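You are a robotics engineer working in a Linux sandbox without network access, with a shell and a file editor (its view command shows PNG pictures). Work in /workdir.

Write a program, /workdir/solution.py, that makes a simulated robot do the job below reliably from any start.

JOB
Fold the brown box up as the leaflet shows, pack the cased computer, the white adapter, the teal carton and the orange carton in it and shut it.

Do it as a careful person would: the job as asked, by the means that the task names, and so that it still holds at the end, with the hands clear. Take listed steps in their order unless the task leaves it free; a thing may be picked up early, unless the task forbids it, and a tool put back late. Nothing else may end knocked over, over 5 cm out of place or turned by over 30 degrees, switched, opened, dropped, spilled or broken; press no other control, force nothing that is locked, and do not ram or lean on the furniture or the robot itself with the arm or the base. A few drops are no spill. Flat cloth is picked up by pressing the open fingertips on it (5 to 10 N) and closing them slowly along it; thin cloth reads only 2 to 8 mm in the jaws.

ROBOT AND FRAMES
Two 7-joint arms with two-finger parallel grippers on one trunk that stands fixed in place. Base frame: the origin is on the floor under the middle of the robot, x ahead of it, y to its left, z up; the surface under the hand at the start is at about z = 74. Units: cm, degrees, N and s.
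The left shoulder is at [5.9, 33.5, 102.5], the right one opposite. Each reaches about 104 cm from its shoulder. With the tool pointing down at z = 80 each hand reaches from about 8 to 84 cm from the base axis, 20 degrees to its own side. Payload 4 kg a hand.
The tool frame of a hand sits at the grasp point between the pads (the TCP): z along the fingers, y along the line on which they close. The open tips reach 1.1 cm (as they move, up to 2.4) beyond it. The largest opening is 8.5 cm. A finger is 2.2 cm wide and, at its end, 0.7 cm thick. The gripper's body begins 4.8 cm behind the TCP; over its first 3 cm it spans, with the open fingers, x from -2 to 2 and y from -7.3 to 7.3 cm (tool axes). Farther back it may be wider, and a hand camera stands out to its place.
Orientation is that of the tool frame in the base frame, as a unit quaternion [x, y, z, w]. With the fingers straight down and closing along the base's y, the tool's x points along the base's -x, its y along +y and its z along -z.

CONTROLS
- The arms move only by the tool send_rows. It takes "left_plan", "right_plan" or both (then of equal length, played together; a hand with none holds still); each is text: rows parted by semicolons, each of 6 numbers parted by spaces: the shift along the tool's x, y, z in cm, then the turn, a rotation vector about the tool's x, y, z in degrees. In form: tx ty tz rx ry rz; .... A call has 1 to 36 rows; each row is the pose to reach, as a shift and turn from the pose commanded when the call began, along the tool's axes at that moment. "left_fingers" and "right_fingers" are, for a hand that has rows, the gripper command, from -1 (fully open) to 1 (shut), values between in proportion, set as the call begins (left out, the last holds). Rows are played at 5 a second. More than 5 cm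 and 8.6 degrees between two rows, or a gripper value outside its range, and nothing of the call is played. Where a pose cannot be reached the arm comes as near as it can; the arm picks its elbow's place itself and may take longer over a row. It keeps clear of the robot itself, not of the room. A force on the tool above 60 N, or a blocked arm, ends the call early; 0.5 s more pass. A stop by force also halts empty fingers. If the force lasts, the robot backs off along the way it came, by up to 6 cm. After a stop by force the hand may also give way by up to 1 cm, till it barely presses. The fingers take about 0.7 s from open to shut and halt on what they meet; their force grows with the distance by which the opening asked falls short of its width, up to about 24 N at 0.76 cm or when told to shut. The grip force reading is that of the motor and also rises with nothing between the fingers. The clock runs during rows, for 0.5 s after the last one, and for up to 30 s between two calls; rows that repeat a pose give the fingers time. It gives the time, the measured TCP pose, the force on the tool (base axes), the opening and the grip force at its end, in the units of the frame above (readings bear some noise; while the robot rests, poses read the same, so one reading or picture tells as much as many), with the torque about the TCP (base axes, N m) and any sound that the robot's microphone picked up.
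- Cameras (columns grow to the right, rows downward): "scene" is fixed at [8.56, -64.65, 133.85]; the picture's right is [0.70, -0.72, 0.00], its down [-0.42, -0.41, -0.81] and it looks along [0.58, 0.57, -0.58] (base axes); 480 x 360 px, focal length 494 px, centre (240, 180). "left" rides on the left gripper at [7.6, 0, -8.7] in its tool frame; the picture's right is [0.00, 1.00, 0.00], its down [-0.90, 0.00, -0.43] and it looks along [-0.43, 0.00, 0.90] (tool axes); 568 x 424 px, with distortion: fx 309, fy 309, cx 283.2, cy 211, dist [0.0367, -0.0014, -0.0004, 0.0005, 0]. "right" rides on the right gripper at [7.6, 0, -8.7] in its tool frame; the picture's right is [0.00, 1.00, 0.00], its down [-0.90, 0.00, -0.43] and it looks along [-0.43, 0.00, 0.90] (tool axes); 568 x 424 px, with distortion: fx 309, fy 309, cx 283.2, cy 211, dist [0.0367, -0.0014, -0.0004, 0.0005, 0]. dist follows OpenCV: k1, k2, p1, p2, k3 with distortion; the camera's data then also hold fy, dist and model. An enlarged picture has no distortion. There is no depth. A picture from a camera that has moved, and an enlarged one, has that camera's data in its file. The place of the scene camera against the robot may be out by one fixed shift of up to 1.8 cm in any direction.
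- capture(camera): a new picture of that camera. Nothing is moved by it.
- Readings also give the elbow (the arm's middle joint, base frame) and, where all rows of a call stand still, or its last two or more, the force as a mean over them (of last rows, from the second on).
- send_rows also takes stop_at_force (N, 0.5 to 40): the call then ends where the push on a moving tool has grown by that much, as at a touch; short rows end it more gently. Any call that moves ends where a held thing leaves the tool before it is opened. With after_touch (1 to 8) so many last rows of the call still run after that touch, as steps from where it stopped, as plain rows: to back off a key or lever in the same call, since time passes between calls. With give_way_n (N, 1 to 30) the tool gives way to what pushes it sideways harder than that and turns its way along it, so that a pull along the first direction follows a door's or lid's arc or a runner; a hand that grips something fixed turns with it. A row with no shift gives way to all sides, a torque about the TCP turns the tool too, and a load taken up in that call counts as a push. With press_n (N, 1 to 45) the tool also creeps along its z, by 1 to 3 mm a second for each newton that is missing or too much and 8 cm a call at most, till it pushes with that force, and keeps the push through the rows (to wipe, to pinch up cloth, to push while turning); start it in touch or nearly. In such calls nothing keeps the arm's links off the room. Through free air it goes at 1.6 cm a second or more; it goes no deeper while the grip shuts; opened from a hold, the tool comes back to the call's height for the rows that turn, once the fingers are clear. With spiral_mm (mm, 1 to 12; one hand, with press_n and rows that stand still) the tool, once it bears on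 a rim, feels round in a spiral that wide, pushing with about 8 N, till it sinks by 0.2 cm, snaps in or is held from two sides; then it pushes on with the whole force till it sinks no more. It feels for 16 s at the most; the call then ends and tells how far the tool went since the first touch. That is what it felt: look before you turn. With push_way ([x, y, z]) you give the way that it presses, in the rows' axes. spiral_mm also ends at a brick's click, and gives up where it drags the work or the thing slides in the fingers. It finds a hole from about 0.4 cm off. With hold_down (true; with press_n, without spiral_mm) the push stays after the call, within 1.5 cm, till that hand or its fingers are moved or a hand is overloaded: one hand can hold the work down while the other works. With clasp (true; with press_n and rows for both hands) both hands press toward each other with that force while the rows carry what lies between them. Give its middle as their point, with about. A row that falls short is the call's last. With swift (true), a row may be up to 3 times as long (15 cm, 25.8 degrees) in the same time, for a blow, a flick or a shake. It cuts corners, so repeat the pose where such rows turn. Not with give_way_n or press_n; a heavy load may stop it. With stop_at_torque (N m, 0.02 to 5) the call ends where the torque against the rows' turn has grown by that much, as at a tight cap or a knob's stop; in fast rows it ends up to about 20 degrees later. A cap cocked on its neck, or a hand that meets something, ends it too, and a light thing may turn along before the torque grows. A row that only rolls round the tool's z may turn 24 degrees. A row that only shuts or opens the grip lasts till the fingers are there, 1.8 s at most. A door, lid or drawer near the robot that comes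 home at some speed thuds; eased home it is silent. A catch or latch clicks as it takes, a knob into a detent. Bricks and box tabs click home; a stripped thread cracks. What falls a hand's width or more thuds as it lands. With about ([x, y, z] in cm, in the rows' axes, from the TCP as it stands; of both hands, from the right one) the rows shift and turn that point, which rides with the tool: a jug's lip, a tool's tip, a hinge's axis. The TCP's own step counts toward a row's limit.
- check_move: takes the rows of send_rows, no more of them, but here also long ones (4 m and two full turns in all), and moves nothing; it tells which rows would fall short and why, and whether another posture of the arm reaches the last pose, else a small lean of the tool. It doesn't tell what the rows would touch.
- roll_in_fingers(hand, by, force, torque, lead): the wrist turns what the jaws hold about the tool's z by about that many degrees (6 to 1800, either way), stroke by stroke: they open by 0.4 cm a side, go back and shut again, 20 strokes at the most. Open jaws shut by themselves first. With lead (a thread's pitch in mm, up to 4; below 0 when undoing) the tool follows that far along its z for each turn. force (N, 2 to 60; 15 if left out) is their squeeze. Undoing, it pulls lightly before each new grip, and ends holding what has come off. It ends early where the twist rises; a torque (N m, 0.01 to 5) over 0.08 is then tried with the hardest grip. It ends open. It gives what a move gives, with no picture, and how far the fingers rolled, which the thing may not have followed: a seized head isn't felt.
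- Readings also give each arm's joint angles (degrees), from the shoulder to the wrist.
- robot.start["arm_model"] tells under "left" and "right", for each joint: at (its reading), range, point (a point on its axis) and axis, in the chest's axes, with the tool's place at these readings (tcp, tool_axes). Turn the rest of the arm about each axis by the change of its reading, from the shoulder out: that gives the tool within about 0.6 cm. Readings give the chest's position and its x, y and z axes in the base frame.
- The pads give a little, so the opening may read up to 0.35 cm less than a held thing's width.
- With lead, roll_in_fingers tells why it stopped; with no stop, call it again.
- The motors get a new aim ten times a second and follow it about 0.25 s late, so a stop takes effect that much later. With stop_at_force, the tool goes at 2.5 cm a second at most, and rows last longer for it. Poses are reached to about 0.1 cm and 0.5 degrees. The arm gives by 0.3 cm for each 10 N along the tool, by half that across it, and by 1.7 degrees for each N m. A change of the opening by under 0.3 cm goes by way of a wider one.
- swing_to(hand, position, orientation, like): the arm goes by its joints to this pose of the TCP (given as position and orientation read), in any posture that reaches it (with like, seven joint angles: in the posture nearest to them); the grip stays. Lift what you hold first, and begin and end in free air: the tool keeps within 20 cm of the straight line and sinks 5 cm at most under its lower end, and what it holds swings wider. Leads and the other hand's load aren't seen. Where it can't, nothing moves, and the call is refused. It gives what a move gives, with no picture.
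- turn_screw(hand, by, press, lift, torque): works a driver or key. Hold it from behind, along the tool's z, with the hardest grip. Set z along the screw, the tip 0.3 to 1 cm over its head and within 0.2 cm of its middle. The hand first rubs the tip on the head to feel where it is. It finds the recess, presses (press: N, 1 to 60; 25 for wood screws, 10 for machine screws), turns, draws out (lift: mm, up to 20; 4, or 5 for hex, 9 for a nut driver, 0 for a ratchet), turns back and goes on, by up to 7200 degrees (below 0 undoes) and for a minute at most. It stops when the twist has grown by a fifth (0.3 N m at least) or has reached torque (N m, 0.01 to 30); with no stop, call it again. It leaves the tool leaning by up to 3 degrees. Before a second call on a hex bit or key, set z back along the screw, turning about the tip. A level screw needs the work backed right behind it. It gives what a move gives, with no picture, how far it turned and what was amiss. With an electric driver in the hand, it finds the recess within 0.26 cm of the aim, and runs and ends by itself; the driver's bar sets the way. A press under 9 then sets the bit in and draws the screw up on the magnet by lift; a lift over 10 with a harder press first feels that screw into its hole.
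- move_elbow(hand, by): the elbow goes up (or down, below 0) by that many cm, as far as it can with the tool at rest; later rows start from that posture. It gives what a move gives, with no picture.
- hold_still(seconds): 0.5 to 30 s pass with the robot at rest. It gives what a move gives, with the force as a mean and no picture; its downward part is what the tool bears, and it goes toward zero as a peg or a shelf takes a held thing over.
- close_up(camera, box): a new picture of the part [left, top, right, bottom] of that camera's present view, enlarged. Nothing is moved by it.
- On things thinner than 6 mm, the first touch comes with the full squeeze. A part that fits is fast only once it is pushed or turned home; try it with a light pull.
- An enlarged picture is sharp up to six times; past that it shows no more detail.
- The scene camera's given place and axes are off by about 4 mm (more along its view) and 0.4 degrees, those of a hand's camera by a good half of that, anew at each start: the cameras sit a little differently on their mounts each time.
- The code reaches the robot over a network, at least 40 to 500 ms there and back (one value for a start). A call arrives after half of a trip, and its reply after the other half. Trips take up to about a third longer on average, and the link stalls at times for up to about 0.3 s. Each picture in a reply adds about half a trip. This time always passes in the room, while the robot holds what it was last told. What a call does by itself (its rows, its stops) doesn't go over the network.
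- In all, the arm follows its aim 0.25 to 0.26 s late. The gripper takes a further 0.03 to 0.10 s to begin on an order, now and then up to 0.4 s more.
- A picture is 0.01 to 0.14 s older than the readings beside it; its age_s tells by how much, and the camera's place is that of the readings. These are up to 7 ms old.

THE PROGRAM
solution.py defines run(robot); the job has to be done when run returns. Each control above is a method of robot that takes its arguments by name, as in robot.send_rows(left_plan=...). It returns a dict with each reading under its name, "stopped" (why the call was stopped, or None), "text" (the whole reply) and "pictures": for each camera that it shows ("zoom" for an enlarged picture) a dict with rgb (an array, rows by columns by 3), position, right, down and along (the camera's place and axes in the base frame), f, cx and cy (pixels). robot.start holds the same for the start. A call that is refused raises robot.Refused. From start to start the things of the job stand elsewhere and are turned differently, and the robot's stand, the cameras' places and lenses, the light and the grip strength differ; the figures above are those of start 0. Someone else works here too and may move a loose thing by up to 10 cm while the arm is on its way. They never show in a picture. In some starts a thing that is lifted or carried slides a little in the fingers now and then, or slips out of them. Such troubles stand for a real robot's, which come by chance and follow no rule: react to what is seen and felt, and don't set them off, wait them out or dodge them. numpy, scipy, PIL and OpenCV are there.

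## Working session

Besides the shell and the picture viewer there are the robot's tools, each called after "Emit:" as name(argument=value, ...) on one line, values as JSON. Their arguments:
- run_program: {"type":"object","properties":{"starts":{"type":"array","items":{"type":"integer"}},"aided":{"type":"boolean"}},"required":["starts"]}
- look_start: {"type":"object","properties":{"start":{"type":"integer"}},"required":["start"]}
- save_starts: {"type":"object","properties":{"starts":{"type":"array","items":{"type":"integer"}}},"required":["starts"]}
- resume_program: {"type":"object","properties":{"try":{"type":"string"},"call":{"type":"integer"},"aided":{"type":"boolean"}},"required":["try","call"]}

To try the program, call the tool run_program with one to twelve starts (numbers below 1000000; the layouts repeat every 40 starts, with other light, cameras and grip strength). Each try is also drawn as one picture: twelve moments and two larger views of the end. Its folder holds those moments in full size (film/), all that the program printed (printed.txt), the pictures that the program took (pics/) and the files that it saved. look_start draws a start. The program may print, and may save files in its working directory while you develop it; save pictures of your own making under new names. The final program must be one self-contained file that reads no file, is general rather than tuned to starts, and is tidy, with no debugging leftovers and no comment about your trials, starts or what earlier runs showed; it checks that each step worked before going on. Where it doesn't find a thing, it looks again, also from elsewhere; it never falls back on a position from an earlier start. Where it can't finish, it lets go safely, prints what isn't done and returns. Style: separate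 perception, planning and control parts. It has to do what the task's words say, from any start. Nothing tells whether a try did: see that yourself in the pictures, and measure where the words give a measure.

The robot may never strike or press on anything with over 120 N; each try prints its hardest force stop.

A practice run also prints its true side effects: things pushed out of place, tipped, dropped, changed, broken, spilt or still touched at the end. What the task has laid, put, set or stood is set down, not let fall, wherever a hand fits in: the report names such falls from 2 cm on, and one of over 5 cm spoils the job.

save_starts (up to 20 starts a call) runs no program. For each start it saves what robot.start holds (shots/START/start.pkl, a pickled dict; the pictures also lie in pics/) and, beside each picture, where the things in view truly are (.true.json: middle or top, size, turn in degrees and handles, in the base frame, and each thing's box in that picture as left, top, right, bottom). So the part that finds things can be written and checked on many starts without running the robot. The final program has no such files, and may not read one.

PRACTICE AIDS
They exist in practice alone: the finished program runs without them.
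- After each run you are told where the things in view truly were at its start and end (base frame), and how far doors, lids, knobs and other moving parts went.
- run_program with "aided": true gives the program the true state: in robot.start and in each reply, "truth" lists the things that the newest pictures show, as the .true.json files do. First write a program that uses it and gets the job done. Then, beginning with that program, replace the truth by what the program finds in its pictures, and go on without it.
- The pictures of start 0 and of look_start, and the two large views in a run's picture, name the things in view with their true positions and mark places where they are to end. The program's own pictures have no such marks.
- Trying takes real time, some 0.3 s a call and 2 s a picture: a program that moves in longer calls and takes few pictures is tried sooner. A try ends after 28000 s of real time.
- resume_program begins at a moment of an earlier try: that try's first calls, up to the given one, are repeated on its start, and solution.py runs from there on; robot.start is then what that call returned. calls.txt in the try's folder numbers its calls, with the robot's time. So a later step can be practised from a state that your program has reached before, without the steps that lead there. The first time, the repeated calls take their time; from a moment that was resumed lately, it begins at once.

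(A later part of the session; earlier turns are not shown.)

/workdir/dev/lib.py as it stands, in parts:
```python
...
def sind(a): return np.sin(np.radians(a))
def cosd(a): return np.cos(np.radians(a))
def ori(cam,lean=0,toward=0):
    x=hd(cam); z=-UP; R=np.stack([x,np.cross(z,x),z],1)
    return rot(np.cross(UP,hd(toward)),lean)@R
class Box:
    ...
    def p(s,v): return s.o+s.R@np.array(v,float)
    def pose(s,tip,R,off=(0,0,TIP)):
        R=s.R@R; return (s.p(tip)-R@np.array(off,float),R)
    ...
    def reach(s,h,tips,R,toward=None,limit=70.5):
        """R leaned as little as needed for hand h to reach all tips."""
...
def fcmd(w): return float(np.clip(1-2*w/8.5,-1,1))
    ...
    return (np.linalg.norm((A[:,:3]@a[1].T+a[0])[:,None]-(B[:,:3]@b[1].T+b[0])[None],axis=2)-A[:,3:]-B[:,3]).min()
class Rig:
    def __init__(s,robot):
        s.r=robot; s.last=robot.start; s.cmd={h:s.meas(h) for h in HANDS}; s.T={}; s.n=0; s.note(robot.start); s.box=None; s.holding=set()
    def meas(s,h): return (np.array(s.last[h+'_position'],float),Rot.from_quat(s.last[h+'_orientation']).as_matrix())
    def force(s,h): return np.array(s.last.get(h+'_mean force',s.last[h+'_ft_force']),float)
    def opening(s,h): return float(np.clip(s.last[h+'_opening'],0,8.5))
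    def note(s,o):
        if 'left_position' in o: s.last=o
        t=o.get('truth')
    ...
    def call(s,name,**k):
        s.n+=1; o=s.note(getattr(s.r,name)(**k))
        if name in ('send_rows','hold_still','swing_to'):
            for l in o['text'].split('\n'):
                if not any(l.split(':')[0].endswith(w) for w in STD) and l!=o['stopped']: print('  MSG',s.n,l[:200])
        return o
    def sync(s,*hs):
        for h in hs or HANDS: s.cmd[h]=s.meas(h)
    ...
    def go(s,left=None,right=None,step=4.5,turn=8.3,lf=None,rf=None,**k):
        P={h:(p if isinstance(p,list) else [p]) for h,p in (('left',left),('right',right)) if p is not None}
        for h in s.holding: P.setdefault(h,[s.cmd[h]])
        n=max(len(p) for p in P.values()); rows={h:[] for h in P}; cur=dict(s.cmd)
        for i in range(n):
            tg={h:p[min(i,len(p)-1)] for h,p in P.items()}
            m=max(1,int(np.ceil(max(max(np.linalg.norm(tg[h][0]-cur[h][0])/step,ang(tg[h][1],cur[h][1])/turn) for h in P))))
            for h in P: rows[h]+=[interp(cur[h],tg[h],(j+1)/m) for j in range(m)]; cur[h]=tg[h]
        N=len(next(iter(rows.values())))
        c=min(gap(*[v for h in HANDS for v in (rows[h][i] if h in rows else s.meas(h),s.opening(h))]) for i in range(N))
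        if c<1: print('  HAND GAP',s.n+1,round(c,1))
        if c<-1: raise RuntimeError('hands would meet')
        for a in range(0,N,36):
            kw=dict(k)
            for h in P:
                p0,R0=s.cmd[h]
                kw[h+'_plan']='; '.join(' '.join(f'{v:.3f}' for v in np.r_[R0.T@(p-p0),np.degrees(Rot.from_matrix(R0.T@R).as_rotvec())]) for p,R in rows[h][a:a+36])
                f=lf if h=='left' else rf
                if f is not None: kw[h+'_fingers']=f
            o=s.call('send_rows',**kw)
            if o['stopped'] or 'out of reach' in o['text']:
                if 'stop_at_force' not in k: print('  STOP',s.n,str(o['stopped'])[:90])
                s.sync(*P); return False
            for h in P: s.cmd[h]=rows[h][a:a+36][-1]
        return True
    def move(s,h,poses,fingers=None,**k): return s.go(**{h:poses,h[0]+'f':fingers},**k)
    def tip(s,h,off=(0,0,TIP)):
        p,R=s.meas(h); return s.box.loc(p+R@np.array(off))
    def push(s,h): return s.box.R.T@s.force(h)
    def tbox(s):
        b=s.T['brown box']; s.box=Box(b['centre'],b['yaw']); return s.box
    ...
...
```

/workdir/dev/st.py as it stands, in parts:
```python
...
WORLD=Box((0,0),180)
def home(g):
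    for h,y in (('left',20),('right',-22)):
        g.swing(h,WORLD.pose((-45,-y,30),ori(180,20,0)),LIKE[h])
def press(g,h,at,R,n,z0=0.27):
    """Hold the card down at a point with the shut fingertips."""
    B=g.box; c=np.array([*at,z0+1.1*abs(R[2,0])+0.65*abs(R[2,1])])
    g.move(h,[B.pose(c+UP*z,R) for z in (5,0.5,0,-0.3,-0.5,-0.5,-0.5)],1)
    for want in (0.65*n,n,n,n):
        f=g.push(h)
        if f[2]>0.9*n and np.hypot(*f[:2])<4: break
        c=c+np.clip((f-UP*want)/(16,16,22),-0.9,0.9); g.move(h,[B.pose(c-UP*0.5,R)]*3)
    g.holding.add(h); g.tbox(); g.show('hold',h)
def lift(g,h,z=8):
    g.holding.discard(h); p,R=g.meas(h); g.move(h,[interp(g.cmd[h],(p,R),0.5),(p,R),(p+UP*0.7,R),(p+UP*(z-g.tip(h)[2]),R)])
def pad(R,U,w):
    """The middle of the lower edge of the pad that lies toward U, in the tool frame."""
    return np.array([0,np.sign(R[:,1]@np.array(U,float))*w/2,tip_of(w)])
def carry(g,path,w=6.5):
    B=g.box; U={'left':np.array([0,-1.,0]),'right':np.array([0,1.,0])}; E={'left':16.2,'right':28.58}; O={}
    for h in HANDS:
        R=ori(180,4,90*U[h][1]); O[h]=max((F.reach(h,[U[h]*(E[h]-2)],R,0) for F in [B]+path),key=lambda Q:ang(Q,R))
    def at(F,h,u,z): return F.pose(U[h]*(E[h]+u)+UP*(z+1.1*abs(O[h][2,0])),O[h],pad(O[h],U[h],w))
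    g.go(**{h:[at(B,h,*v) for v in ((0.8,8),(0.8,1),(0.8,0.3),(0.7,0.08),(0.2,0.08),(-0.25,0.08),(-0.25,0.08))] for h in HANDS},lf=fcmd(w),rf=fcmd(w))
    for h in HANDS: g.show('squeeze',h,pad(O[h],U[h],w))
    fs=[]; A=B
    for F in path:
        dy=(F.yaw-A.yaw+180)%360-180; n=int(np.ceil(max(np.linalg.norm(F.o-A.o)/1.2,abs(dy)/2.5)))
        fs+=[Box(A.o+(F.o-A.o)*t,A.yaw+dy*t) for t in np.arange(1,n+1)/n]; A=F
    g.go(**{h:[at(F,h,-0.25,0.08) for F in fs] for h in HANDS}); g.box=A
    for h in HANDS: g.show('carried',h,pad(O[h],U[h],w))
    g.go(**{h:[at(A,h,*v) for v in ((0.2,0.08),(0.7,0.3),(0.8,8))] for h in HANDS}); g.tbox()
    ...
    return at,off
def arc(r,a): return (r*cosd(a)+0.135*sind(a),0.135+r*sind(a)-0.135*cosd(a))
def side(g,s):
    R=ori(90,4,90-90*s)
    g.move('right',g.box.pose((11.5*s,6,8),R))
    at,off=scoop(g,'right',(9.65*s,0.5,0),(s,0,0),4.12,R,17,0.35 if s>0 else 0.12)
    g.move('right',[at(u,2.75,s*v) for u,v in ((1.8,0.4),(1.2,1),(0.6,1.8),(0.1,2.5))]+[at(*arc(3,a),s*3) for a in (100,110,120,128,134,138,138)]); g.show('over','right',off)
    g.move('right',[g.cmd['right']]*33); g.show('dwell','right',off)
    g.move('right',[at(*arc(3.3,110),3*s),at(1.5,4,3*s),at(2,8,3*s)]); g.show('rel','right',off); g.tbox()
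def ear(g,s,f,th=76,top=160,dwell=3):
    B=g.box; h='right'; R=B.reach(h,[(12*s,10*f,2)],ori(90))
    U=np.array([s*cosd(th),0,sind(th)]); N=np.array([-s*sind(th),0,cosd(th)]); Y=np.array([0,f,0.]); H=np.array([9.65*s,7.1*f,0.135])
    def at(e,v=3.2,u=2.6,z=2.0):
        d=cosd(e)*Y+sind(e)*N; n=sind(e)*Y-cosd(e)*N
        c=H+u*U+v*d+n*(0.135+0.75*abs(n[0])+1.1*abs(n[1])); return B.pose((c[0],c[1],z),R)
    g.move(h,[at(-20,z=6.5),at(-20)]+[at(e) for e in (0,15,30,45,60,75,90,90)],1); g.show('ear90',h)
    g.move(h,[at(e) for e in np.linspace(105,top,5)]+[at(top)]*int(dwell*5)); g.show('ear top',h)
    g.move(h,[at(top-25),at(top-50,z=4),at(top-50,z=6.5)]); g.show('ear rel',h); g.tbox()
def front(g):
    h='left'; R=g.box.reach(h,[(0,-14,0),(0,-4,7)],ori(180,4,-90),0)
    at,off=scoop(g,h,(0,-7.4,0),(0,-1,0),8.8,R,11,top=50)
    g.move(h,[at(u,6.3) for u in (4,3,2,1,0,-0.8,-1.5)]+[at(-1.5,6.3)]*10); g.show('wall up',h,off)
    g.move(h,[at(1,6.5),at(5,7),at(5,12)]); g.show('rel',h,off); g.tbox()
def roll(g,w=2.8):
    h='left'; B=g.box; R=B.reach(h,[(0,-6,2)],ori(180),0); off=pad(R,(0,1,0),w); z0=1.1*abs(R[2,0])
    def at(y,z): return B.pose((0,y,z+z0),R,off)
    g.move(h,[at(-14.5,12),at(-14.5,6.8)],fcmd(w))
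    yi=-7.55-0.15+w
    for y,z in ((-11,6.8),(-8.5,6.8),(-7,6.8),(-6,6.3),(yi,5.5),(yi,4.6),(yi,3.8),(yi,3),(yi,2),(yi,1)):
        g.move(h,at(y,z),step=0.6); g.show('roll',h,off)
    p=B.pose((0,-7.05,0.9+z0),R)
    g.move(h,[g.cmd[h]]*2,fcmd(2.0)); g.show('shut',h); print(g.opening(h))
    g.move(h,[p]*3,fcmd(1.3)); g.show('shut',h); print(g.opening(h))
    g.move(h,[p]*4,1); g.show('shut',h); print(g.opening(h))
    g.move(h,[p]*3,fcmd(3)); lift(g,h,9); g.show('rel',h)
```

Emit:
resume_program(try="runs/015_start11", call=2, aided=true)

```text
start 11: the program ran to its end; ended at 41 s after 16 calls; force stops 0; side effects: none; picture: runs/019_start11/film.png
truly, at the start (base frame, cm): brown box middle [55.3, -17.2, 74.1], turned 174.0 degrees; cased computer middle [43.0, 9.2, 75.3], turned 68.0 degrees; brown box inside top [55.3, -17.4, 74.3], turned 174.0 degrees; white adapter middle [58.7, 18.8, 75.2], turned -29.0 degrees; teal carton middle [43.0, 20.7, 75.2], turned -31.0 degrees; orange carton middle [55.3, 5.0, 75.1], turned -87.0 degrees; brown box right side middle [43.6, -16.0, 74.1], turned to 0.0 degrees (shut 90.0, open 0.0); brown box inner wall middle [56.7, -3.1, 74.1], turned to 0.0 degrees (shut 90.0, open 0.0); brown box right back ear middle [42.7, -25.4, 74.1], turned to 0.0 degrees (shut 90.0, open 0.0); brown box right front ear middle [44.6, -6.4, 74.1], turned to 0.0 degrees (shut 90.0, open 0.0); brown box wall top middle [56.5, -5.4, 74.1], turned to -0.0 degrees (shut 90.0, open 0.0); brown box back wall middle [54.3, -26.6, 74.1], turned to -0.0 degrees (shut 90.0, open 0.0); brown box front wall middle [56.3, -7.8, 74.1], turned to -0.0 degrees (shut 90.0, open 0.0); brown box right lid wing middle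 [42.6, -34.7, 74.1], turned to 0.0 degrees (shut 90.0, open 0.0); brown box lid middle [53.4, -35.5, 74.1], turned to 0.0 degrees (shut 90.0, open 0.0); white spacer middle [58.2, 47.0, 75.1], turned -90.0 degrees
truly, at the end (base frame, cm): brown box middle [55.4, -17.1, 74.1], turned 174.0 degrees; cased computer middle [43.0, 9.2, 75.3], turned 68.0 degrees; brown box inside top [55.4, -17.3, 74.3], turned 174.0 degrees; white adapter middle [58.7, 18.8, 75.2], turned -29.0 degrees; teal carton middle [43.0, 20.7, 75.2], turned -31.0 degrees; orange carton middle [55.3, 5.0, 75.1], turned -87.0 degrees; brown box inner wall middle [56.9, -3.0, 74.2], turned to 0.2 degrees (shut 90.0, open 0.0); brown box wall top middle [56.6, -5.3, 74.2], turned to 0.0 degrees (shut 90.0, open 0.0); brown box front wall middle [56.4, -7.7, 74.2], turned to 0.3 degrees (shut 90.0, open 0.0); brown box back wall middle [54.4, -26.5, 74.2], turned to 0.0 degrees (shut 90.0, open 0.0); brown box right front ear middle [44.8, -6.3, 74.2], turned to -0.0 degrees (shut 90.0, open 0.0); brown box left front ear middle [68.0, -8.8, 74.2], turned to -0.0 degrees (shut 90.0, open 0.0); brown box left back ear middle [66.0, -27.7, 74.2], turned to 0.1 degrees (shut 90.0, open 0.0); brown box right back ear middle [42.8, -25.3, 74.2], turned to 0.1 degrees (shut 90.0, open 0.0); brown box left side middle [67.1, -18.3, 74.2], turned to 0.1 degrees (shut 90.0, open 0.0); brown box right side middle [43.7, -15.9, 74.2], turned to 0.1 degrees (shut 90.0, open 0.0)
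truly, parts that move: brown box right side turns from 90 (shut) to 0 (open) degrees: 0 at the start, 0 to 0.1 on the way, 0.1 at the end; brown box inner wall turns from 90 (shut) to 0 (open) degrees: 0 at the start, 0 to 7.6 on the way, 0.2 at the end; brown box right back ear turns from 90 (shut) to 0 (open) degrees: 0 at the start, 0 to 0.1 on the way, 0.1 at the end; brown box right front ear turns from 90 (shut) to 0 (open) degrees: 0 at the start, 0 to 0 on the way, -0 at the end; brown box wall top turns from 90 (shut) to 0 (open) degrees: -0 at the start, -0 to 8.8 on the way, 0 at the end; brown box back wall turns from 90 (shut) to 0 (open) degrees: -0 at the start, -0 to 0.1 on the way, 0 at the end; brown box front wall turns from 90 (shut) to 0 (open) degrees: -0 at the start, -0 to 12.3 on the way, 0.3 at the end; brown box right lid wing turns from 90 (shut) to 0 (open) degrees: 0 at the start, 0 to 0 on the way, 0 at the end
[4] hold [-0.1  3.7  0.4] [ 2.   0.7 24.8] box[55.3, -17.2, 74.1] 174.0 t0
[5] push [ -0.1 -16.    0.1] [-1.1 -4.5  1.2] 
[6]  z0.1 [ -0.1 -16.    0.1] [-0.7 -5.2  0. ] 
      [0.5, -0.0, -0.0]
[7]  z0.25 [ -0.1 -16.    0.3] [-0.1 -3.6 -0.2] 
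      [1.3, 0.4, 0.2]
[8]  z0.5 [ -0.1 -16.    0.6] [ 2.6 -6.7 -1.5] FW2
      [2.2, 1.3, 1.1]
[9]  z0.8 [ -0.1 -15.9   0.9] [ 0.7 -5.5  0.7] WT2 IW2
      [3.4, 2.3, 2.0]
[10]  z1.2 [ -0.1 -15.9   1.3] [ 0.3 -5.9  0.3] FW5
      [5.1, 3.6, 3.0]
[11]  z1.7 [ -0.1 -15.7   1.8] [-1.2 -6.3  0.6] FW7 WT5 IW4
      [7.1, 4.9, 4.2]
[12]  z2.3 [ -0.1 -15.6   2.4] [-0.1 -5.5  0.7] FW9 WT7 IW6
      [9.3, 6.7, 5.8]
[13]  z3 [ -0.1 -15.3   3. ] [ 0.6 -6.2 -0.3] FW12 WT9 IW8
      [12.3, 8.8, 7.6]
[14]  z4 [ -0.1 -14.4   4. ] [-0.1  0.3 -0.1] FW0 WT0 IW0
      [0.3, 0.0, 0.2]
[15] rel [  0.1 -17.2   7.2] [ 0.5 -0.9 -0.7]
```

```bash
cd /workdir && python3 - <<'EOF'
s=open('dev/lib.py').read()
s=s.replace("s.holding=set()","s.holding={}").replace("for h in s.holding: P.setdefault(h,[s.cmd[h]])","for h,p in s.holding.items(): P.setdefault(h,[p])")
a=s.index("        for a in range(0,N,36):"); b=s.index("    def move(")
s=s[:a]+'''        a=0
        while a<N:
            kw=dict(k)
            for h in P:
                p0,R0=s.cmd[h]; part=rows[h][a:a+36]
                kw[h+'_plan']='; '.join(' '.join(f'{v:.3f}' for v in np.r_[R0.T@(p-p0),np.degrees(Rot.from_matrix(R0.T@R).as_rotvec())]) for p,R in part)
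                f=lf if h=='left' else rf
                if f is not None: kw[h+'_fingers']=f
            o=s.call('send_rows',**kw)
            if o['stopped'] or 'out of reach' in o['text']:
                why=str(o['stopped']); s.sync(*P)
                if 'stop_at_force' in k and 'as was asked' in why: return False
                print('  STOP',s.n,why[:200])
                if 'left the tool' not in why: raise Fail(why)
                a=min(N-1,a+max(0,int(why.split('row ')[1].split()[0])-2)); continue
            for h in P: s.cmd[h]=rows[h][a:a+36][-1]
            a+=36
        return True
'''+s[b:]
s=s.replace("class Rig:","class Fail(Exception): pass\nclass Rig:").replace("raise RuntimeError('hands would meet')","raise Fail('hands would meet')")
open('dev/lib.py','w').write(s)
s=open('dev/st.py').read()
s=s.replace("g.holding.add(h)","g.holding[h]=g.cmd[h]").replace("g.holding.discard(h)","g.holding.pop(h,None)")
a=s.index('def carry('); b=s.index('def arc(')
s=s[:a]+'''def drag(g,goal):
    for _ in range(6):
        B=g.tbox(); d=goal.o-B.o; dy=(goal.yaw-B.yaw+180)%360-180; print('drag',d,dy)
        if np.linalg.norm(d)<1 and abs(dy)<2.5: return
        k=min(1.4,12/np.linalg.norm(d),30/max(abs(dy),1e-3)); F=[Box(B.o+k*d*t,B.yaw+k*dy*t*t) for t in np.linspace(0,1,2+int(k*max(np.linalg.norm(d),abs(dy)/2.5)/0.8))]
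        A={'left':(0,-8),'right':(0,14)}; O={'left':WORLD.R@ori(180,20,-60),'right':WORLD.R@ori(180,8,40)}
        def at(F,dz,h): R=O[h]; return (F.p((*A[h],0.27+dz+1.1*abs(R[2,0])+0.65*abs(R[2,1])))-R[:,2]*TIP,R)
        g.go(**{h:[at(B,z,h) for z in (6,1,0.2,-0.2)]+[at(f,-0.2,h) for f in F]+[at(F[-1],z,h) for z in (-0.2,0.7,6)] for h in HANDS},lf=1,rf=1)
class Flap:
    """A flat flap as the pad sees it: u outward from its crease, z up, v along the crease."""
    def __init__(s,g,h,H,U,L,R,w=6.5):
        s.g,s.h,s.H,s.U,s.L,s.R,s.w=g,h,np.array(H,float),np.array(U,float),L,R,w; s.off=pad(R,U,w)
    def at(s,u,z,v=0): return s.g.box.pose(s.H+s.U*u+UP*(z+1.1*abs(s.R[2,0]))+np.cross(UP,s.U)*v,s.R,s.off)
    def go(s,pts,tag=None):
        s.g.move(s.h,[s.at(*p) for p in pts],fcmd(s.w))
        if tag: s.g.show(tag,s.h,s.off)
        return s.g.push(s.h)
    def nudge(s,force,curve,sink=0.1):
        """Catch the edge on the pad and bend the flap up far enough for it to stay clear of the table."""
        L=s.L; u=L-force/15
        f=s.go([(L+0.9,3),(L+0.9,0.8),(L+0.9,0.2),(L+0.8,-sink),(L+0.1,-sink),((L+u)/2,-sink)]+[(u,-sink)]*3,'push')
        for _ in range(3):
            n=f@s.U-0.5*max(f[2],0)
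            if n>0.85*force: break
            u-=min((force-n)/12,0.8); f=s.go([(u,-sink)]*3,'push')
        edge=(s.g.tip(s.h,s.off)-s.H)@s.U; squeeze=edge-u; s.H+=s.U*(edge+0.1-L)
        f=s.go([(a-0.1-squeeze,z) for a,z in curve],'nudge'); a,z=curve[-1]
        s.go([(a,z),(L+0.9,z)],'rel')
        return f@s.U>2
'''+s[b:]
a=s.index('def side('); b=s.index('def ear(')
s=s[:a]+'''def fold(g,F,force,top,r,dwell,v):
    L=F.L; F.go([(L+0.9,7)])
    for _ in range(3):
        if F.nudge(force,[(L*cosd(a),L*sind(a)) for a in range(4,37,4)]): break
    else: raise Fail('nudge')
    F.go([(L+0.9,0.3),(L+0.5,0.1)]+[(L*cosd(a)-0.45,max(0.1,L*sind(a)-1.0)) for a in (10,20,28,36,44,52,60)],'under')
    f=F.go([(*arc(r,a),v*min(1,(a-60)/40)) for a in list(range(70,top,10))+[top,top]],'over')
    if np.linalg.norm(f)<1.5: raise Fail('over')
    F.go([(*arc(r,top),v)]*int(dwell*5),'dwell')
    F.go([(*arc(r+0.3,top-28),v),(1,L+0.5,v),(1.5,8,v)],'rel'); g.tbox()
def side(g,s):
    R=ori(90,4,90-90*s)
    g.move('right',g.box.pose((11.5*s,6,8),R))
    fold(g,Flap(g,'right',(9.65*s,0.5,0),(s,0,0),4.12,R),12,138,3,6.5,3*s)
'''+s[b:]
a=s.index('def front('); b=s.index('def roll(')
s=s[:a]+'''def front(g):
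    h='left'; F=Flap(g,h,(2,-7.4,0),(0,-1,0),8.8,ori(180,4,-90)); F.go([(9.7,7)])
    for _ in range(3):
        if F.nudge(9,[(8.78,0.3),(8.75,0.7),(8.65,1.3),(8.45,2),(8.2,2.6),(7.9,3.2),(7.55,3.8),(7.2,4.3),(6.8,4.8)]): break
    else: raise Fail('nudge')
    F.R=g.box.reach(h,[(2,-3,5)],F.R,0)
    F.go([(9.7,0.3),(9.2,0.1),(8.2,0.2),(7.8,1),(7.2,2),(6.4,3),(5.4,3.8),(4.2,4.3)],'under')
    F.go([(u,4.5) for u in (3,2,1,0,-0.5)]+[(-0.5,4.5)]*10,'wall up')
    F.go([(1,5),(5,6),(6,12)],'rel'); g.tbox()
'''+s[b:]
open('dev/st.py','w').write(s)
EOF
cat > dev/e.py <<'EOF'
def job(g):
    B=g.tbox(); far=B.o[0]>60
    home(g); B=g.tbox()
    drag(g,Box((58.5,-24) if far else (46,-23),180))
    RL=g.box.reach('left',[(0,-2,0)],ori(-90,32,-90))
    g.go(right=g.box.pose((11.5,8,8),ori(90)),left=g.box.pose((0,-1.5,6),RL),lf=1)
    press(g,'left',(0,-1.5),RL,27)
    side(g,1)
    g.move('right',[g.box.pose((x,y,8),ori(90)) for x,y in ((8,6),(-8,6))])
    side(g,-1)
    lift(g,'left'); press(g,'left',(0,-14),RL,18)
    for s,f in ((-1,1),(1,1),(1,-1),(-1,-1)): ear(g,s,f)
    lift(g,'left'); RR=ori(180,28,90)
    g.go(left=g.box.pose((0,-15,9),ori(180,10,-60)),right=g.box.pose((0,4,8),RR))
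    press(g,'right',(1,4),RR,25)
    front(g); roll(g); lift(g,'right')
EOF
cat > dev/run.py <<'EOF'
def run(robot):
    g=Rig(robot)
    try: job(g)
    except Fail as e: print('FAIL',e)
    print(g.last['left_joint angles'],g.last['right_joint angles'],g.last['clock'])
EOF
cat > dev/mk.sh <<'EOF'
cd /workdir; cat dev/lib.py dev/st.py dev/e.py dev/run.py > solution.py; python3 -m py_compile solution.py
EOF
sh dev/mk.sh
```

```text
(no output)
```

Emit:
run_program(starts=[27], aided=true)

```text
start 27: the program ran to its end; ended at 65 s after 28 calls; force stops 0; side effects: kit box is still touched; picture: runs/020_start27/film.png
truly, at the start (base frame, cm): brown box middle [50.8, -18.1, 74.1], turned 177.0 degrees; cased computer middle [45.3, 10.6, 75.3], turned 16.0 degrees; brown box inside top [50.8, -18.3, 74.3], turned 177.0 degrees; white adapter middle [73.0, 17.8, 75.2], turned 124.0 degrees; teal carton middle [61.2, 8.2, 75.2], turned 102.0 degrees; orange carton middle [51.7, 2.2, 75.1], turned 65.0 degrees; brown box back wall middle [50.3, -27.6, 74.1], turned to -0.0 degrees (shut 90.0, open 0.0); brown box right back ear middle [38.6, -26.9, 74.1], turned to 0.0 degrees (shut 90.0, open 0.0); brown box lid middle [49.8, -36.5, 74.1], turned to 0.0 degrees (shut 90.0, open 0.0); brown box right side middle [39.1, -17.5, 74.1], turned to 0.0 degrees (shut 90.0, open 0.0); brown box right lid wing middle [39.0, -36.2, 74.1], turned to 0.0 degrees (shut 90.0, open 0.0); brown box left back ear middle [62.0, -28.2, 74.1], turned to 0.0 degrees (shut 90.0, open 0.0); brown box left side middle [62.5, -18.8, 74.1], turned to 0.0 degrees (shut 90.0, open 0.0); brown box left lid wing middle [60.5, -37.4, 74.1], turned to 0.0 degrees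 (shut 90.0, open 0.0); brown box front wall middle [51.4, -8.7, 74.1], turned to -0.0 degrees (shut 90.0, open 0.0); brown box lid flap middle [49.3, -45.0, 74.1], turned to 0.0 degrees (shut 90.0, open 0.0)
truly, at the end (base frame, cm): brown box middle [47.5, -23.7, 74.1], turned -179.0 degrees; cased computer middle [45.3, 10.6, 75.3], turned 16.0 degrees; brown box inside top [47.5, -23.9, 74.3], turned -179.0 degrees; white adapter middle [73.0, 17.8, 75.2], turned 124.0 degrees; teal carton middle [61.2, 8.2, 75.2], turned 102.0 degrees; orange carton middle [51.7, 2.2, 75.1], turned 65.0 degrees; brown box right side middle [35.8, -24.0, 74.1], turned to 0.0 degrees (shut 90.0, open 0.0); brown box front wall middle [47.3, -14.3, 74.2], turned to 0.2 degrees (shut 90.0, open 0.0); brown box wall top middle [47.3, -11.9, 74.2], turned to 0.0 degrees (shut 90.0, open 0.0); brown box right back ear middle [36.0, -33.4, 74.2], turned to 0.3 degrees (shut 90.0, open 0.0); brown box right front ear middle [35.6, -14.3, 74.2], turned to 0.1 degrees (shut 90.0, open 0.0); brown box inner wall middle [47.2, -9.5, 74.2], turned to 0.0 degrees (shut 90.0, open 0.0); brown box back wall middle [47.7, -33.2, 74.1], turned to 0.0 degrees (shut 90.0, open 0.0); brown box left side middle [59.2, -23.5, 74.2], turned to 0.1 degrees (shut 90.0, open 0.0); brown box left front ear middle [59.0, -13.9, 74.2], turned to 0.1 degrees (shut 90.0, open 0.0); brown box left back ear middle [59.3, -32.9, 74.2], turned to 0.2 degrees (shut 90.0, open 0.0)
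truly, parts that move: brown box back wall turns from 90 (shut) to 0 (open) degrees: -0 at the start, -0.1 to 0.1 on the way, 0 at the end; brown box right back ear turns from 90 (shut) to 0 (open) degrees: 0 at the start, 0 to 0.3 on the way, 0.3 at the end; brown box lid turns from 90 (shut) to 0 (open) degrees: 0 at the start, 0 to 0 on the way, 0 at the end; brown box right side turns from 90 (shut) to 0 (open) degrees: 0 at the start, -0.1 to 1.3 on the way, 0 at the end; brown box right lid wing turns from 90 (shut) to 0 (open) degrees: 0 at the start, 0 to 0.1 on the way, 0.1 at the end; brown box left back ear turns from 90 (shut) to 0 (open) degrees: 0 at the start, 0 to 0.2 on the way, 0.2 at the end; brown box left side turns from 90 (shut) to 0 (open) degrees: 0 at the start, 0 to 0.1 on the way, 0.1 at the end; brown box left lid wing turns from 90 (shut) to 0 (open) degrees: 0 at the start, 0 to 0 on the way, 0 at the end
drag [-4.8 -4.9  0. ] 3.0
drag [-0.1  0.7  0. ] 1.0
[9] hold [-0.1 -1.4  0.9] [ 0.4  0.6 23.8] box[46.1, -23.7, 74.1] 179.0 t0
[12] push [13.6  0.5 -0.1] [ 8.1 -1.8  1.4] 
[13] push [13.3  0.6 -0.1] [10.1 -0.7  3.2] box[46.4, -23.7, 74.1] 180.0 t0
[14] push [13.2  0.6 -0.1] [11.3 -0.8  2.6] box[46.5, -23.7, 74.1] 180.0 t0
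[15] push [13.   0.6 -0.1] [11.4  1.5  2.3] box[46.8, -23.6, 74.1] -180.0 t0
  STOP 16 stopped in row 3 (right hand): the held thing left the tool; the commanded pose is now the measured one
[17] nudge [11.4  0.5  2.5] [-0.3 -1.1 -0.3] box[46.9, -23.7, 74.1] -180.0 t0
[18] rel [14.1  0.6  2.5] [-0.1  0.8 -0.5] 
[19] push [12.8  0.5 -0.1] [ 7.2 -1.1  2. ] 
[20] push [12.7  0.5 -0.1] [12.6 -1.9  3.3] box[47.0, -23.7, 74.1] -180.0 t0
  STOP 21 stopped in row 3 (right hand): the held thing left the tool; the commanded pose is now the measured one
[22] nudge [11.   0.5  2.4] [0.2 0.5 0.4] box[47.2, -23.7, 74.1] -179.0 t0
[23] rel [13.8  0.5  2.4] [ 0.3 -0.7  0.1] 
[24] push [12.5  0.5 -0.1] [ 6.3 -0.3  1.6] 
[25] push [12.4  0.6 -0.1] [12.9 -1.6  2. ] box[47.3, -23.7, 74.1] -179.0 t0
  STOP 26 stopped in row 3 (right hand): the held thing left the tool; the commanded pose is now the measured one
[27] nudge [10.6  0.4  2.4] [ 0.1  0.1 -0.2] box[47.5, -23.7, 74.1] -179.0 t0
[28] rel [13.4  0.4  2.4] [-0.2  0.1  0.4] 
FAIL nudge
[27.7, 58.7, -26.6, 83.9, -8.9, 18.3, -118.6] [15.4, 28.8, -2.8, 134.7, 10.7, 12.9, -119.4] 65.2
```

```bash
cd /workdir && cat > dev/x.py <<'EOF'
def test(g,F,force,sink,zs):
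    L=F.L; u=L-force/12; g.tbox()
    F.go([(L+0.9,3),(L+0.9,3),(L+0.9,0.8),(L+0.9,0.2),(L+0.8,-sink),(L+0.1,-sink),((L+u)/2,-sink)]+[(u,-sink)]*3,'push'); print(g.last['right_opening'],g.last['right_grasp_force'],g.last['right_wrist_torque'],np.round(g.box.R.T@g.meas('right')[1][:,2],3))
    for z in zs:
        f=F.go([(u,z)]*2,f' z{z}'); print('     ',g.T['brown box right side']['now'],g.last['right_opening'])
        if f@F.U<1.5: break
    F.go([(L+1,z),(L+1,3)],'rel')
def job(g):
    g.tbox(); g.holding['left']=g.cmd['left']
    for w,t in ((6.5,4),(8.5,4)):
        test(g,Flap(g,'right',(9.65,0.5,0),(1,0,0),4.12,ori(90,t,0),w),12,0.1,(0.05,0.2,0.35,0.5,0.7))
EOF
cat dev/lib.py dev/st.py dev/x.py dev/run.py > solution.py
```

```text
(no output)
```

Emit:
resume_program(try="runs/020_start27", call=11, aided=true)

```text
start 27: the program ran to its end; ended at 53 s after 11 calls; force stops 0; side effects: kit box is still touched; picture: runs/021_start27/film.png
truly, at the start (base frame, cm): brown box middle [50.8, -18.1, 74.1], turned 177.0 degrees; cased computer middle [45.3, 10.6, 75.3], turned 16.0 degrees; brown box inside top [50.8, -18.3, 74.3], turned 177.0 degrees; white adapter middle [73.0, 17.8, 75.2], turned 124.0 degrees; teal carton middle [61.2, 8.2, 75.2], turned 102.0 degrees; orange carton middle [51.7, 2.2, 75.1], turned 65.0 degrees; brown box back wall middle [50.3, -27.6, 74.1], turned to -0.0 degrees (shut 90.0, open 0.0); brown box right back ear middle [38.6, -26.9, 74.1], turned to 0.0 degrees (shut 90.0, open 0.0); brown box lid middle [49.8, -36.5, 74.1], turned to 0.0 degrees (shut 90.0, open 0.0); brown box right side middle [39.1, -17.5, 74.1], turned to 0.0 degrees (shut 90.0, open 0.0); brown box right lid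 wing middle [39.0, -36.2, 74.1], turned to 0.0 degrees (shut 90.0, open 0.0); brown box left back ear middle [62.0, -28.2, 74.1], turned to 0.0 degrees (shut 90.0, open 0.0); brown box left side middle [62.5, -18.8, 74.1], turned to 0.0 degrees (shut 90.0, open 0.0); brown box left lid wing middle [60.5, -37.4, 74.1], turned to 0.0 degrees (shut 90.0, open 0.0); brown box front wall middle [51.4, -8.7, 74.1], turned to -0.0 degrees (shut 90.0, open 0.0); brown box lid flap middle [49.3, -45.0, 74.1], turned to 0.0 degrees (shut 90.0, open 0.0)
truly, at the end (base frame, cm): brown box middle [47.6, -23.8, 74.1], turned -180.0 degrees; cased computer middle [45.3, 10.6, 75.3], turned 16.0 degrees; brown box inside top [47.6, -23.9, 74.3], turned -180.0 degrees; white adapter middle [73.0, 17.8, 75.2], turned 124.0 degrees; teal carton middle [61.2, 8.2, 75.2], turned 102.0 degrees; orange carton middle [51.7, 2.2, 75.1], turned 65.0 degrees; brown box right side middle [35.9, -23.8, 74.2], turned to 1.1 degrees (shut 90.0, open 0.0); brown box front wall middle [47.5, -14.3, 74.2], turned to 0.3 degrees (shut 90.0, open 0.0); brown box wall top middle [47.5, -11.9, 74.2], turned to 0.0 degrees (shut 90.0, open 0.0); brown box right back ear middle [35.9, -33.2, 74.2], turned to 0.1 degrees (shut 90.0, open 0.0); brown box right front ear middle [35.8, -14.2, 74.2], turned to 0.3 degrees (shut 90.0, open 0.0); brown box inner wall middle [47.5, -9.6, 74.2], turned to 0.0 degrees (shut 90.0, open 0.0); brown box back wall middle [47.6, -33.3, 74.1], turned to 0.0 degrees (shut 90.0, open 0.0); brown box left side middle [59.3, -23.7, 74.2], turned to 0.3 degrees (shut 90.0, open 0.0); brown box left front ear middle [59.2, -14.1, 74.2], turned to 0.2 degrees (shut 90.0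, open 0.0); brown box left back ear middle [59.3, -33.2, 74.2], turned to 0.1 degrees (shut 90.0, open 0.0)
truly, parts that move: brown box back wall turns from 90 (shut) to 0 (open) degrees: -0 at the start, -0.1 to 0.1 on the way, 0 at the end; brown box right back ear turns from 90 (shut) to 0 (open) degrees: 0 at the start, 0 to 0.1 on the way, 0.1 at the end; brown box lid turns from 90 (shut) to 0 (open) degrees: 0 at the start, 0 to 0 on the way, 0 at the end; brown box right side turns from 90 (shut) to 0 (open) degrees: 0 at the start, 0 to 2.9 on the way, 1.1 at the end; brown box right lid wing turns from 90 (shut) to 0 (open) degrees: 0 at the start, 0 to 0.1 on the way, 0.1 at the end; brown box left back ear turns from 90 (shut) to 0 (open) degrees: 0 at the start, 0 to 0.1 on the way, 0.1 at the end; brown box left side turns from 90 (shut) to 0 (open) degrees: 0 at the start, 0 to 0.3 on the way, 0.3 at the end; brown box left lid wing turns from 90 (shut) to 0 (open) degrees: 0 at the start, 0 to 0 on the way, 0 at the end
[1] push [13.2  0.6 -0.1] [9.3 0.4 4.6] box[46.6, -23.7, 74.1] 180.0 t0
6.43 7.7 [-0.11, 0.02, -0.02] [-0.07 -0.   -1.  ]
[2]  z0.05 [13.2  0.6 -0.1] [ 7.5 -0.1  3.4] 
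      0.2 6.4
[3]  z0.2 [13.3  0.6 -0. ] [ 8.6 -1.7  0.5] 
      0.8 6.36
  STOP 4 stopped in row 2 (right hand): the held thing left the tool; the commanded pose is now the measured one
[5]  z0.35 [12.8  0.5  0.4] [ 0.2 -0.1  0.2] box[46.8, -23.8, 74.1] 180.0 t0
      0.3 6.58
[6] rel [14.9  0.5  3. ] [0.4 0.3 0.2] box[46.7, -23.8, 74.1] 180.0 t0
[7] push [13.   0.5 -0.1] [3.1 0.8 0.9] box[47.4, -23.8, 74.1] 180.0 t0
8.52 0.4 [0.0, 0.12, 0.0] [-0.06 -0.   -1.  ]
[8]  z0.05 [13.   0.5 -0.1] [ 2.3 -0.2 -1.3] box[47.4, -23.8, 74.1] -180.0 t0
      1.4 8.52
[9]  z0.2 [12.9  0.5  0.1] [ 2.3  0.7 -1.2] RS3 box[47.5, -23.8, 74.1] -180.0 t0
      2.9 8.52
[10]  z0.35 [12.7  0.4  0.3] [-0.3  0.1 -0.5] RS1 box[47.6, -23.8, 74.1] -180.0 t0
      1.1 8.52
[11] rel [14.7  0.5  3. ] [ 0.1  0.3 -0.1] 
[27.3, 58.7, -27.5, 84.5, -7.2, 17.9, -119.9] [13.4, 28.8, -4.2, 134.4, 12.5, 13.2, -119.3] 53.1
```

```bash
cd /workdir; ls; ls runs | tail -30; cat dev/lib.py
```

```text
__pycache__
dev
pics
runs
shots
solution.py
start0
003_start0
004_start27
005_start27
006_start11
006_start27
006_start30
007_start11
007_start27
007_start30
008_start27
008_start30
009_start27
009_start30
010_start27
011_start27
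012_start20
013_start27
014_start27
014_start36
015_start11
016_start11
017_start11
018_start27
018_start36
019_start11
020_start27
021_start27
import numpy as np, cv2, time
from scipy.spatial.transform import Rotation as Rot
np.set_printoptions(precision=2, suppress=True, linewidth=200)
STD=('clock','position','orientation','ft_force','torque','opening','grasp_force','joint angles','elbow','z of','axes','mean force','pressing with','stops so far')
UP=np.array([0,0,1.]); TIP=2.33; HANDS=('left','right')
SHOULDER={'left':np.array([5.9,33.5,102.5]),'right':np.array([5.9,-33.5,102.5])}
def unit(v): v=np.asarray(v,float); return v/np.linalg.norm(v)
def rot(axis,deg): return Rot.from_rotvec(unit(axis)*np.radians(deg)).as_matrix()
def hd(deg): a=np.radians(deg); return np.array([np.cos(a),np.sin(a),0])
def sind(a): return np.sin(np.radians(a))
def cosd(a): return np.cos(np.radians(a))
def ori(cam,lean=0,toward=0):
    x=hd(cam); z=-UP; R=np.stack([x,np.cross(z,x),z],1)
    return rot(np.cross(UP,hd(toward)),lean)@R
class Box:
    def __init__(s,c,yaw,z=74.0): s.o=np.array([c[0],c[1],z],float); s.yaw=yaw; s.R=rot(UP,yaw)
    def p(s,v): return s.o+s.R@np.array(v,float)
    def pose(s,tip,R,off=(0,0,TIP)):
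        R=s.R@R; return (s.p(tip)-R@np.array(off,float),R)
    def loc(s,p): return s.R.T@(np.asarray(p)-s.o)
    def reach(s,h,tips,R,toward=None,limit=70.5):
        """R leaned as little as needed for hand h to reach all tips."""
        tips=np.atleast_2d(tips)
        if toward is None:
            d=s.loc(SHOULDER[h])-tips.mean(0); toward=np.degrees(np.arctan2(d[1],d[0]))
        for a in range(0,50):
            Q=rot(np.cross(UP,hd(toward)),a)@R
            if max(np.linalg.norm(s.p(t-Q[:,2]*33.4)-SHOULDER[h]) for t in tips)<limit: break
        if a: print('  lean',h,a,round(toward))
        return Q
def interp(a,b,t): 
    return (a[0]+(b[0]-a[0])*t, a[1]@Rot.from_rotvec(Rot.from_matrix(a[1].T@b[1]).as_rotvec()*t).as_matrix())
def ang(a,b): return np.degrees(Rot.from_matrix(a.T@b).magnitude())
def tip_of(w): return 1.1+0.89*(np.sqrt(5.7**2-(3.75-(8.5-w)/2)**2)-np.sqrt(5.7**2-3.75**2))
def fcmd(w): return float(np.clip(1-2*w/8.5,-1,1))
def spheres(w):
    t=tip_of(w); w=w/2; S=[]
    for k in (1,-1): S+=[(0,k*(w+.2),t-1,1.15),(0,k*(w+.4),t-3,1.3),(0,k*(.8*w+1.4),t-5,2),(0,k*(.5*w+2.8),t-7,2.2),(0,k*(4.2+.2*w),-6.4,2.2),(6,k*2.5,-16,2.8)]
    S+=[(0,0,-7,3.9),(0,0,-10,4.2),(7.6,0,-9.6,3.2)]+[(0,0,z,4.7) for z in (-14,-18,-22,-26.5,-31)]
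    return np.array(S)
def gap(a,wa,b,wb):
    A,B=spheres(wa),spheres(wb)
    return (np.linalg.norm((A[:,:3]@a[1].T+a[0])[:,None]-(B[:,:3]@b[1].T+b[0])[None],axis=2)-A[:,3:]-B[:,3]).min()
class Fail(Exception): pass
class Rig:
    def __init__(s,robot):
        s.r=robot; s.last=robot.start; s.cmd={h:s.meas(h) for h in HANDS}; s.T={}; s.n=0; s.note(robot.start); s.box=None; s.holding={}
    def meas(s,h): return (np.array(s.last[h+'_position'],float),Rot.from_quat(s.last[h+'_orientation']).as_matrix())
    def force(s,h): return np.array(s.last.get(h+'_mean force',s.last[h+'_ft_force']),float)
    def opening(s,h): return float(np.clip(s.last[h+'_opening'],0,8.5))
    def note(s,o):
        if 'left_position' in o: s.last=o
        t=o.get('truth')
        if t:
            if isinstance(t,dict): t=t.get('things',t)
            s.fresh=set()
            for x in t: s.T[x['name']]=x; s.fresh.add(x['name'])
        return o
    def call(s,name,**k):
        s.n+=1; o=s.note(getattr(s.r,name)(**k))
        if name in ('send_rows','hold_still','swing_to'):
            for l in o['text'].split('\n'):
                if not any(l.split(':')[0].endswith(w) for w in STD) and l!=o['stopped']: print('  MSG',s.n,l[:200])
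        return o
    def sync(s,*hs):
        for h in hs or HANDS: s.cmd[h]=s.meas(h)
    def swing(s,h,pose,like):
        s.call('swing_to',hand=h,position=[float(v) for v in pose[0]],orientation=[float(v) for v in Rot.from_matrix(pose[1]).as_quat()],like=like); s.cmd[h]=pose
    def go(s,left=None,right=None,step=4.5,turn=8.3,lf=None,rf=None,**k):
        P={h:(p if isinstance(p,list) else [p]) for h,p in (('left',left),('right',right)) if p is not None}
        for h,p in s.holding.items(): P.setdefault(h,[p])
        n=max(len(p) for p in P.values()); rows={h:[] for h in P}; cur=dict(s.cmd)
        for i in range(n):
            tg={h:p[min(i,len(p)-1)] for h,p in P.items()}
            m=max(1,int(np.ceil(max(max(np.linalg.norm(tg[h][0]-cur[h][0])/step,ang(tg[h][1],cur[h][1])/turn) for h in P))))
            for h in P: rows[h]+=[interp(cur[h],tg[h],(j+1)/m) for j in range(m)]; cur[h]=tg[h]
        N=len(next(iter(rows.values())))
        c=min(gap(*[v for h in HANDS for v in (rows[h][i] if h in rows else s.meas(h),s.opening(h))]) for i in range(N))
        if c<1: print('  HAND GAP',s.n+1,round(c,1))
        if c<-1: raise Fail('hands would meet')
        a=0
        while a<N:
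            kw=dict(k)
            for h in P:
                p0,R0=s.cmd[h]; part=rows[h][a:a+36]
                kw[h+'_plan']='; '.join(' '.join(f'{v:.3f}' for v in np.r_[R0.T@(p-p0),np.degrees(Rot.from_matrix(R0.T@R).as_rotvec())]) for p,R in part)
                f=lf if h=='left' else rf
                if f is not None: kw[h+'_fingers']=f
            o=s.call('send_rows',**kw)
            if o['stopped'] or 'out of reach' in o['text']:
                why=str(o['stopped']); s.sync(*P)
                if 'stop_at_force' in k and 'as was asked' in why: return False
                print('  STOP',s.n,why[:200])
                if 'left the tool' not in why: raise Fail(why)
                a=min(N-1,a+max(0,int(why.split('row ')[1].split()[0])-2)); continue
            for h in P: s.cmd[h]=rows[h][a:a+36][-1]
            a+=36
        return True
    def move(s,h,poses,fingers=None,**k): return s.go(**{h:poses,h[0]+'f':fingers},**k)
    def tip(s,h,off=(0,0,TIP)):
        p,R=s.meas(h); return s.box.loc(p+R@np.array(off))
    def push(s,h): return s.box.R.T@s.force(h)
    def tbox(s):
        b=s.T['brown box']; s.box=Box(b['centre'],b['yaw']); return s.box
    def angles(s):
        ab={'right side':'RS','left side':'LS','right front ear':'RFE','left front ear':'LFE','right back ear':'RBE','left back ear':'LBE','front wall':'FW','wall top':'WT','inner wall':'IW','back wall':'BW','lid':'LID','right lid wing':'RW','left lid wing':'LW','lid flap':'LF'}
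        s.seen=getattr(s,'seen',{}); o=[]
        for k,v in ab.items():
            if 'brown box '+k in s.fresh:
                a=s.T['brown box '+k]['now']
                if abs(a-s.seen.get(v,0))>1.4: o.append(f"{v}{a:.0f}"); s.seen[v]=a
        b=s.T.get('brown box'); t=f"box{b['centre']} {b['yaw']} t{b['tilt']}" if b else ''
        if t!=s.seen.get('box'): o.append(t); s.seen['box']=t
        return ' '.join(o)
    def show(s,t,h,off=(0,0,TIP)): print(f"[{s.n}]",t,np.round(s.tip(h,off),1),np.round(s.push(h),1),s.angles())
```

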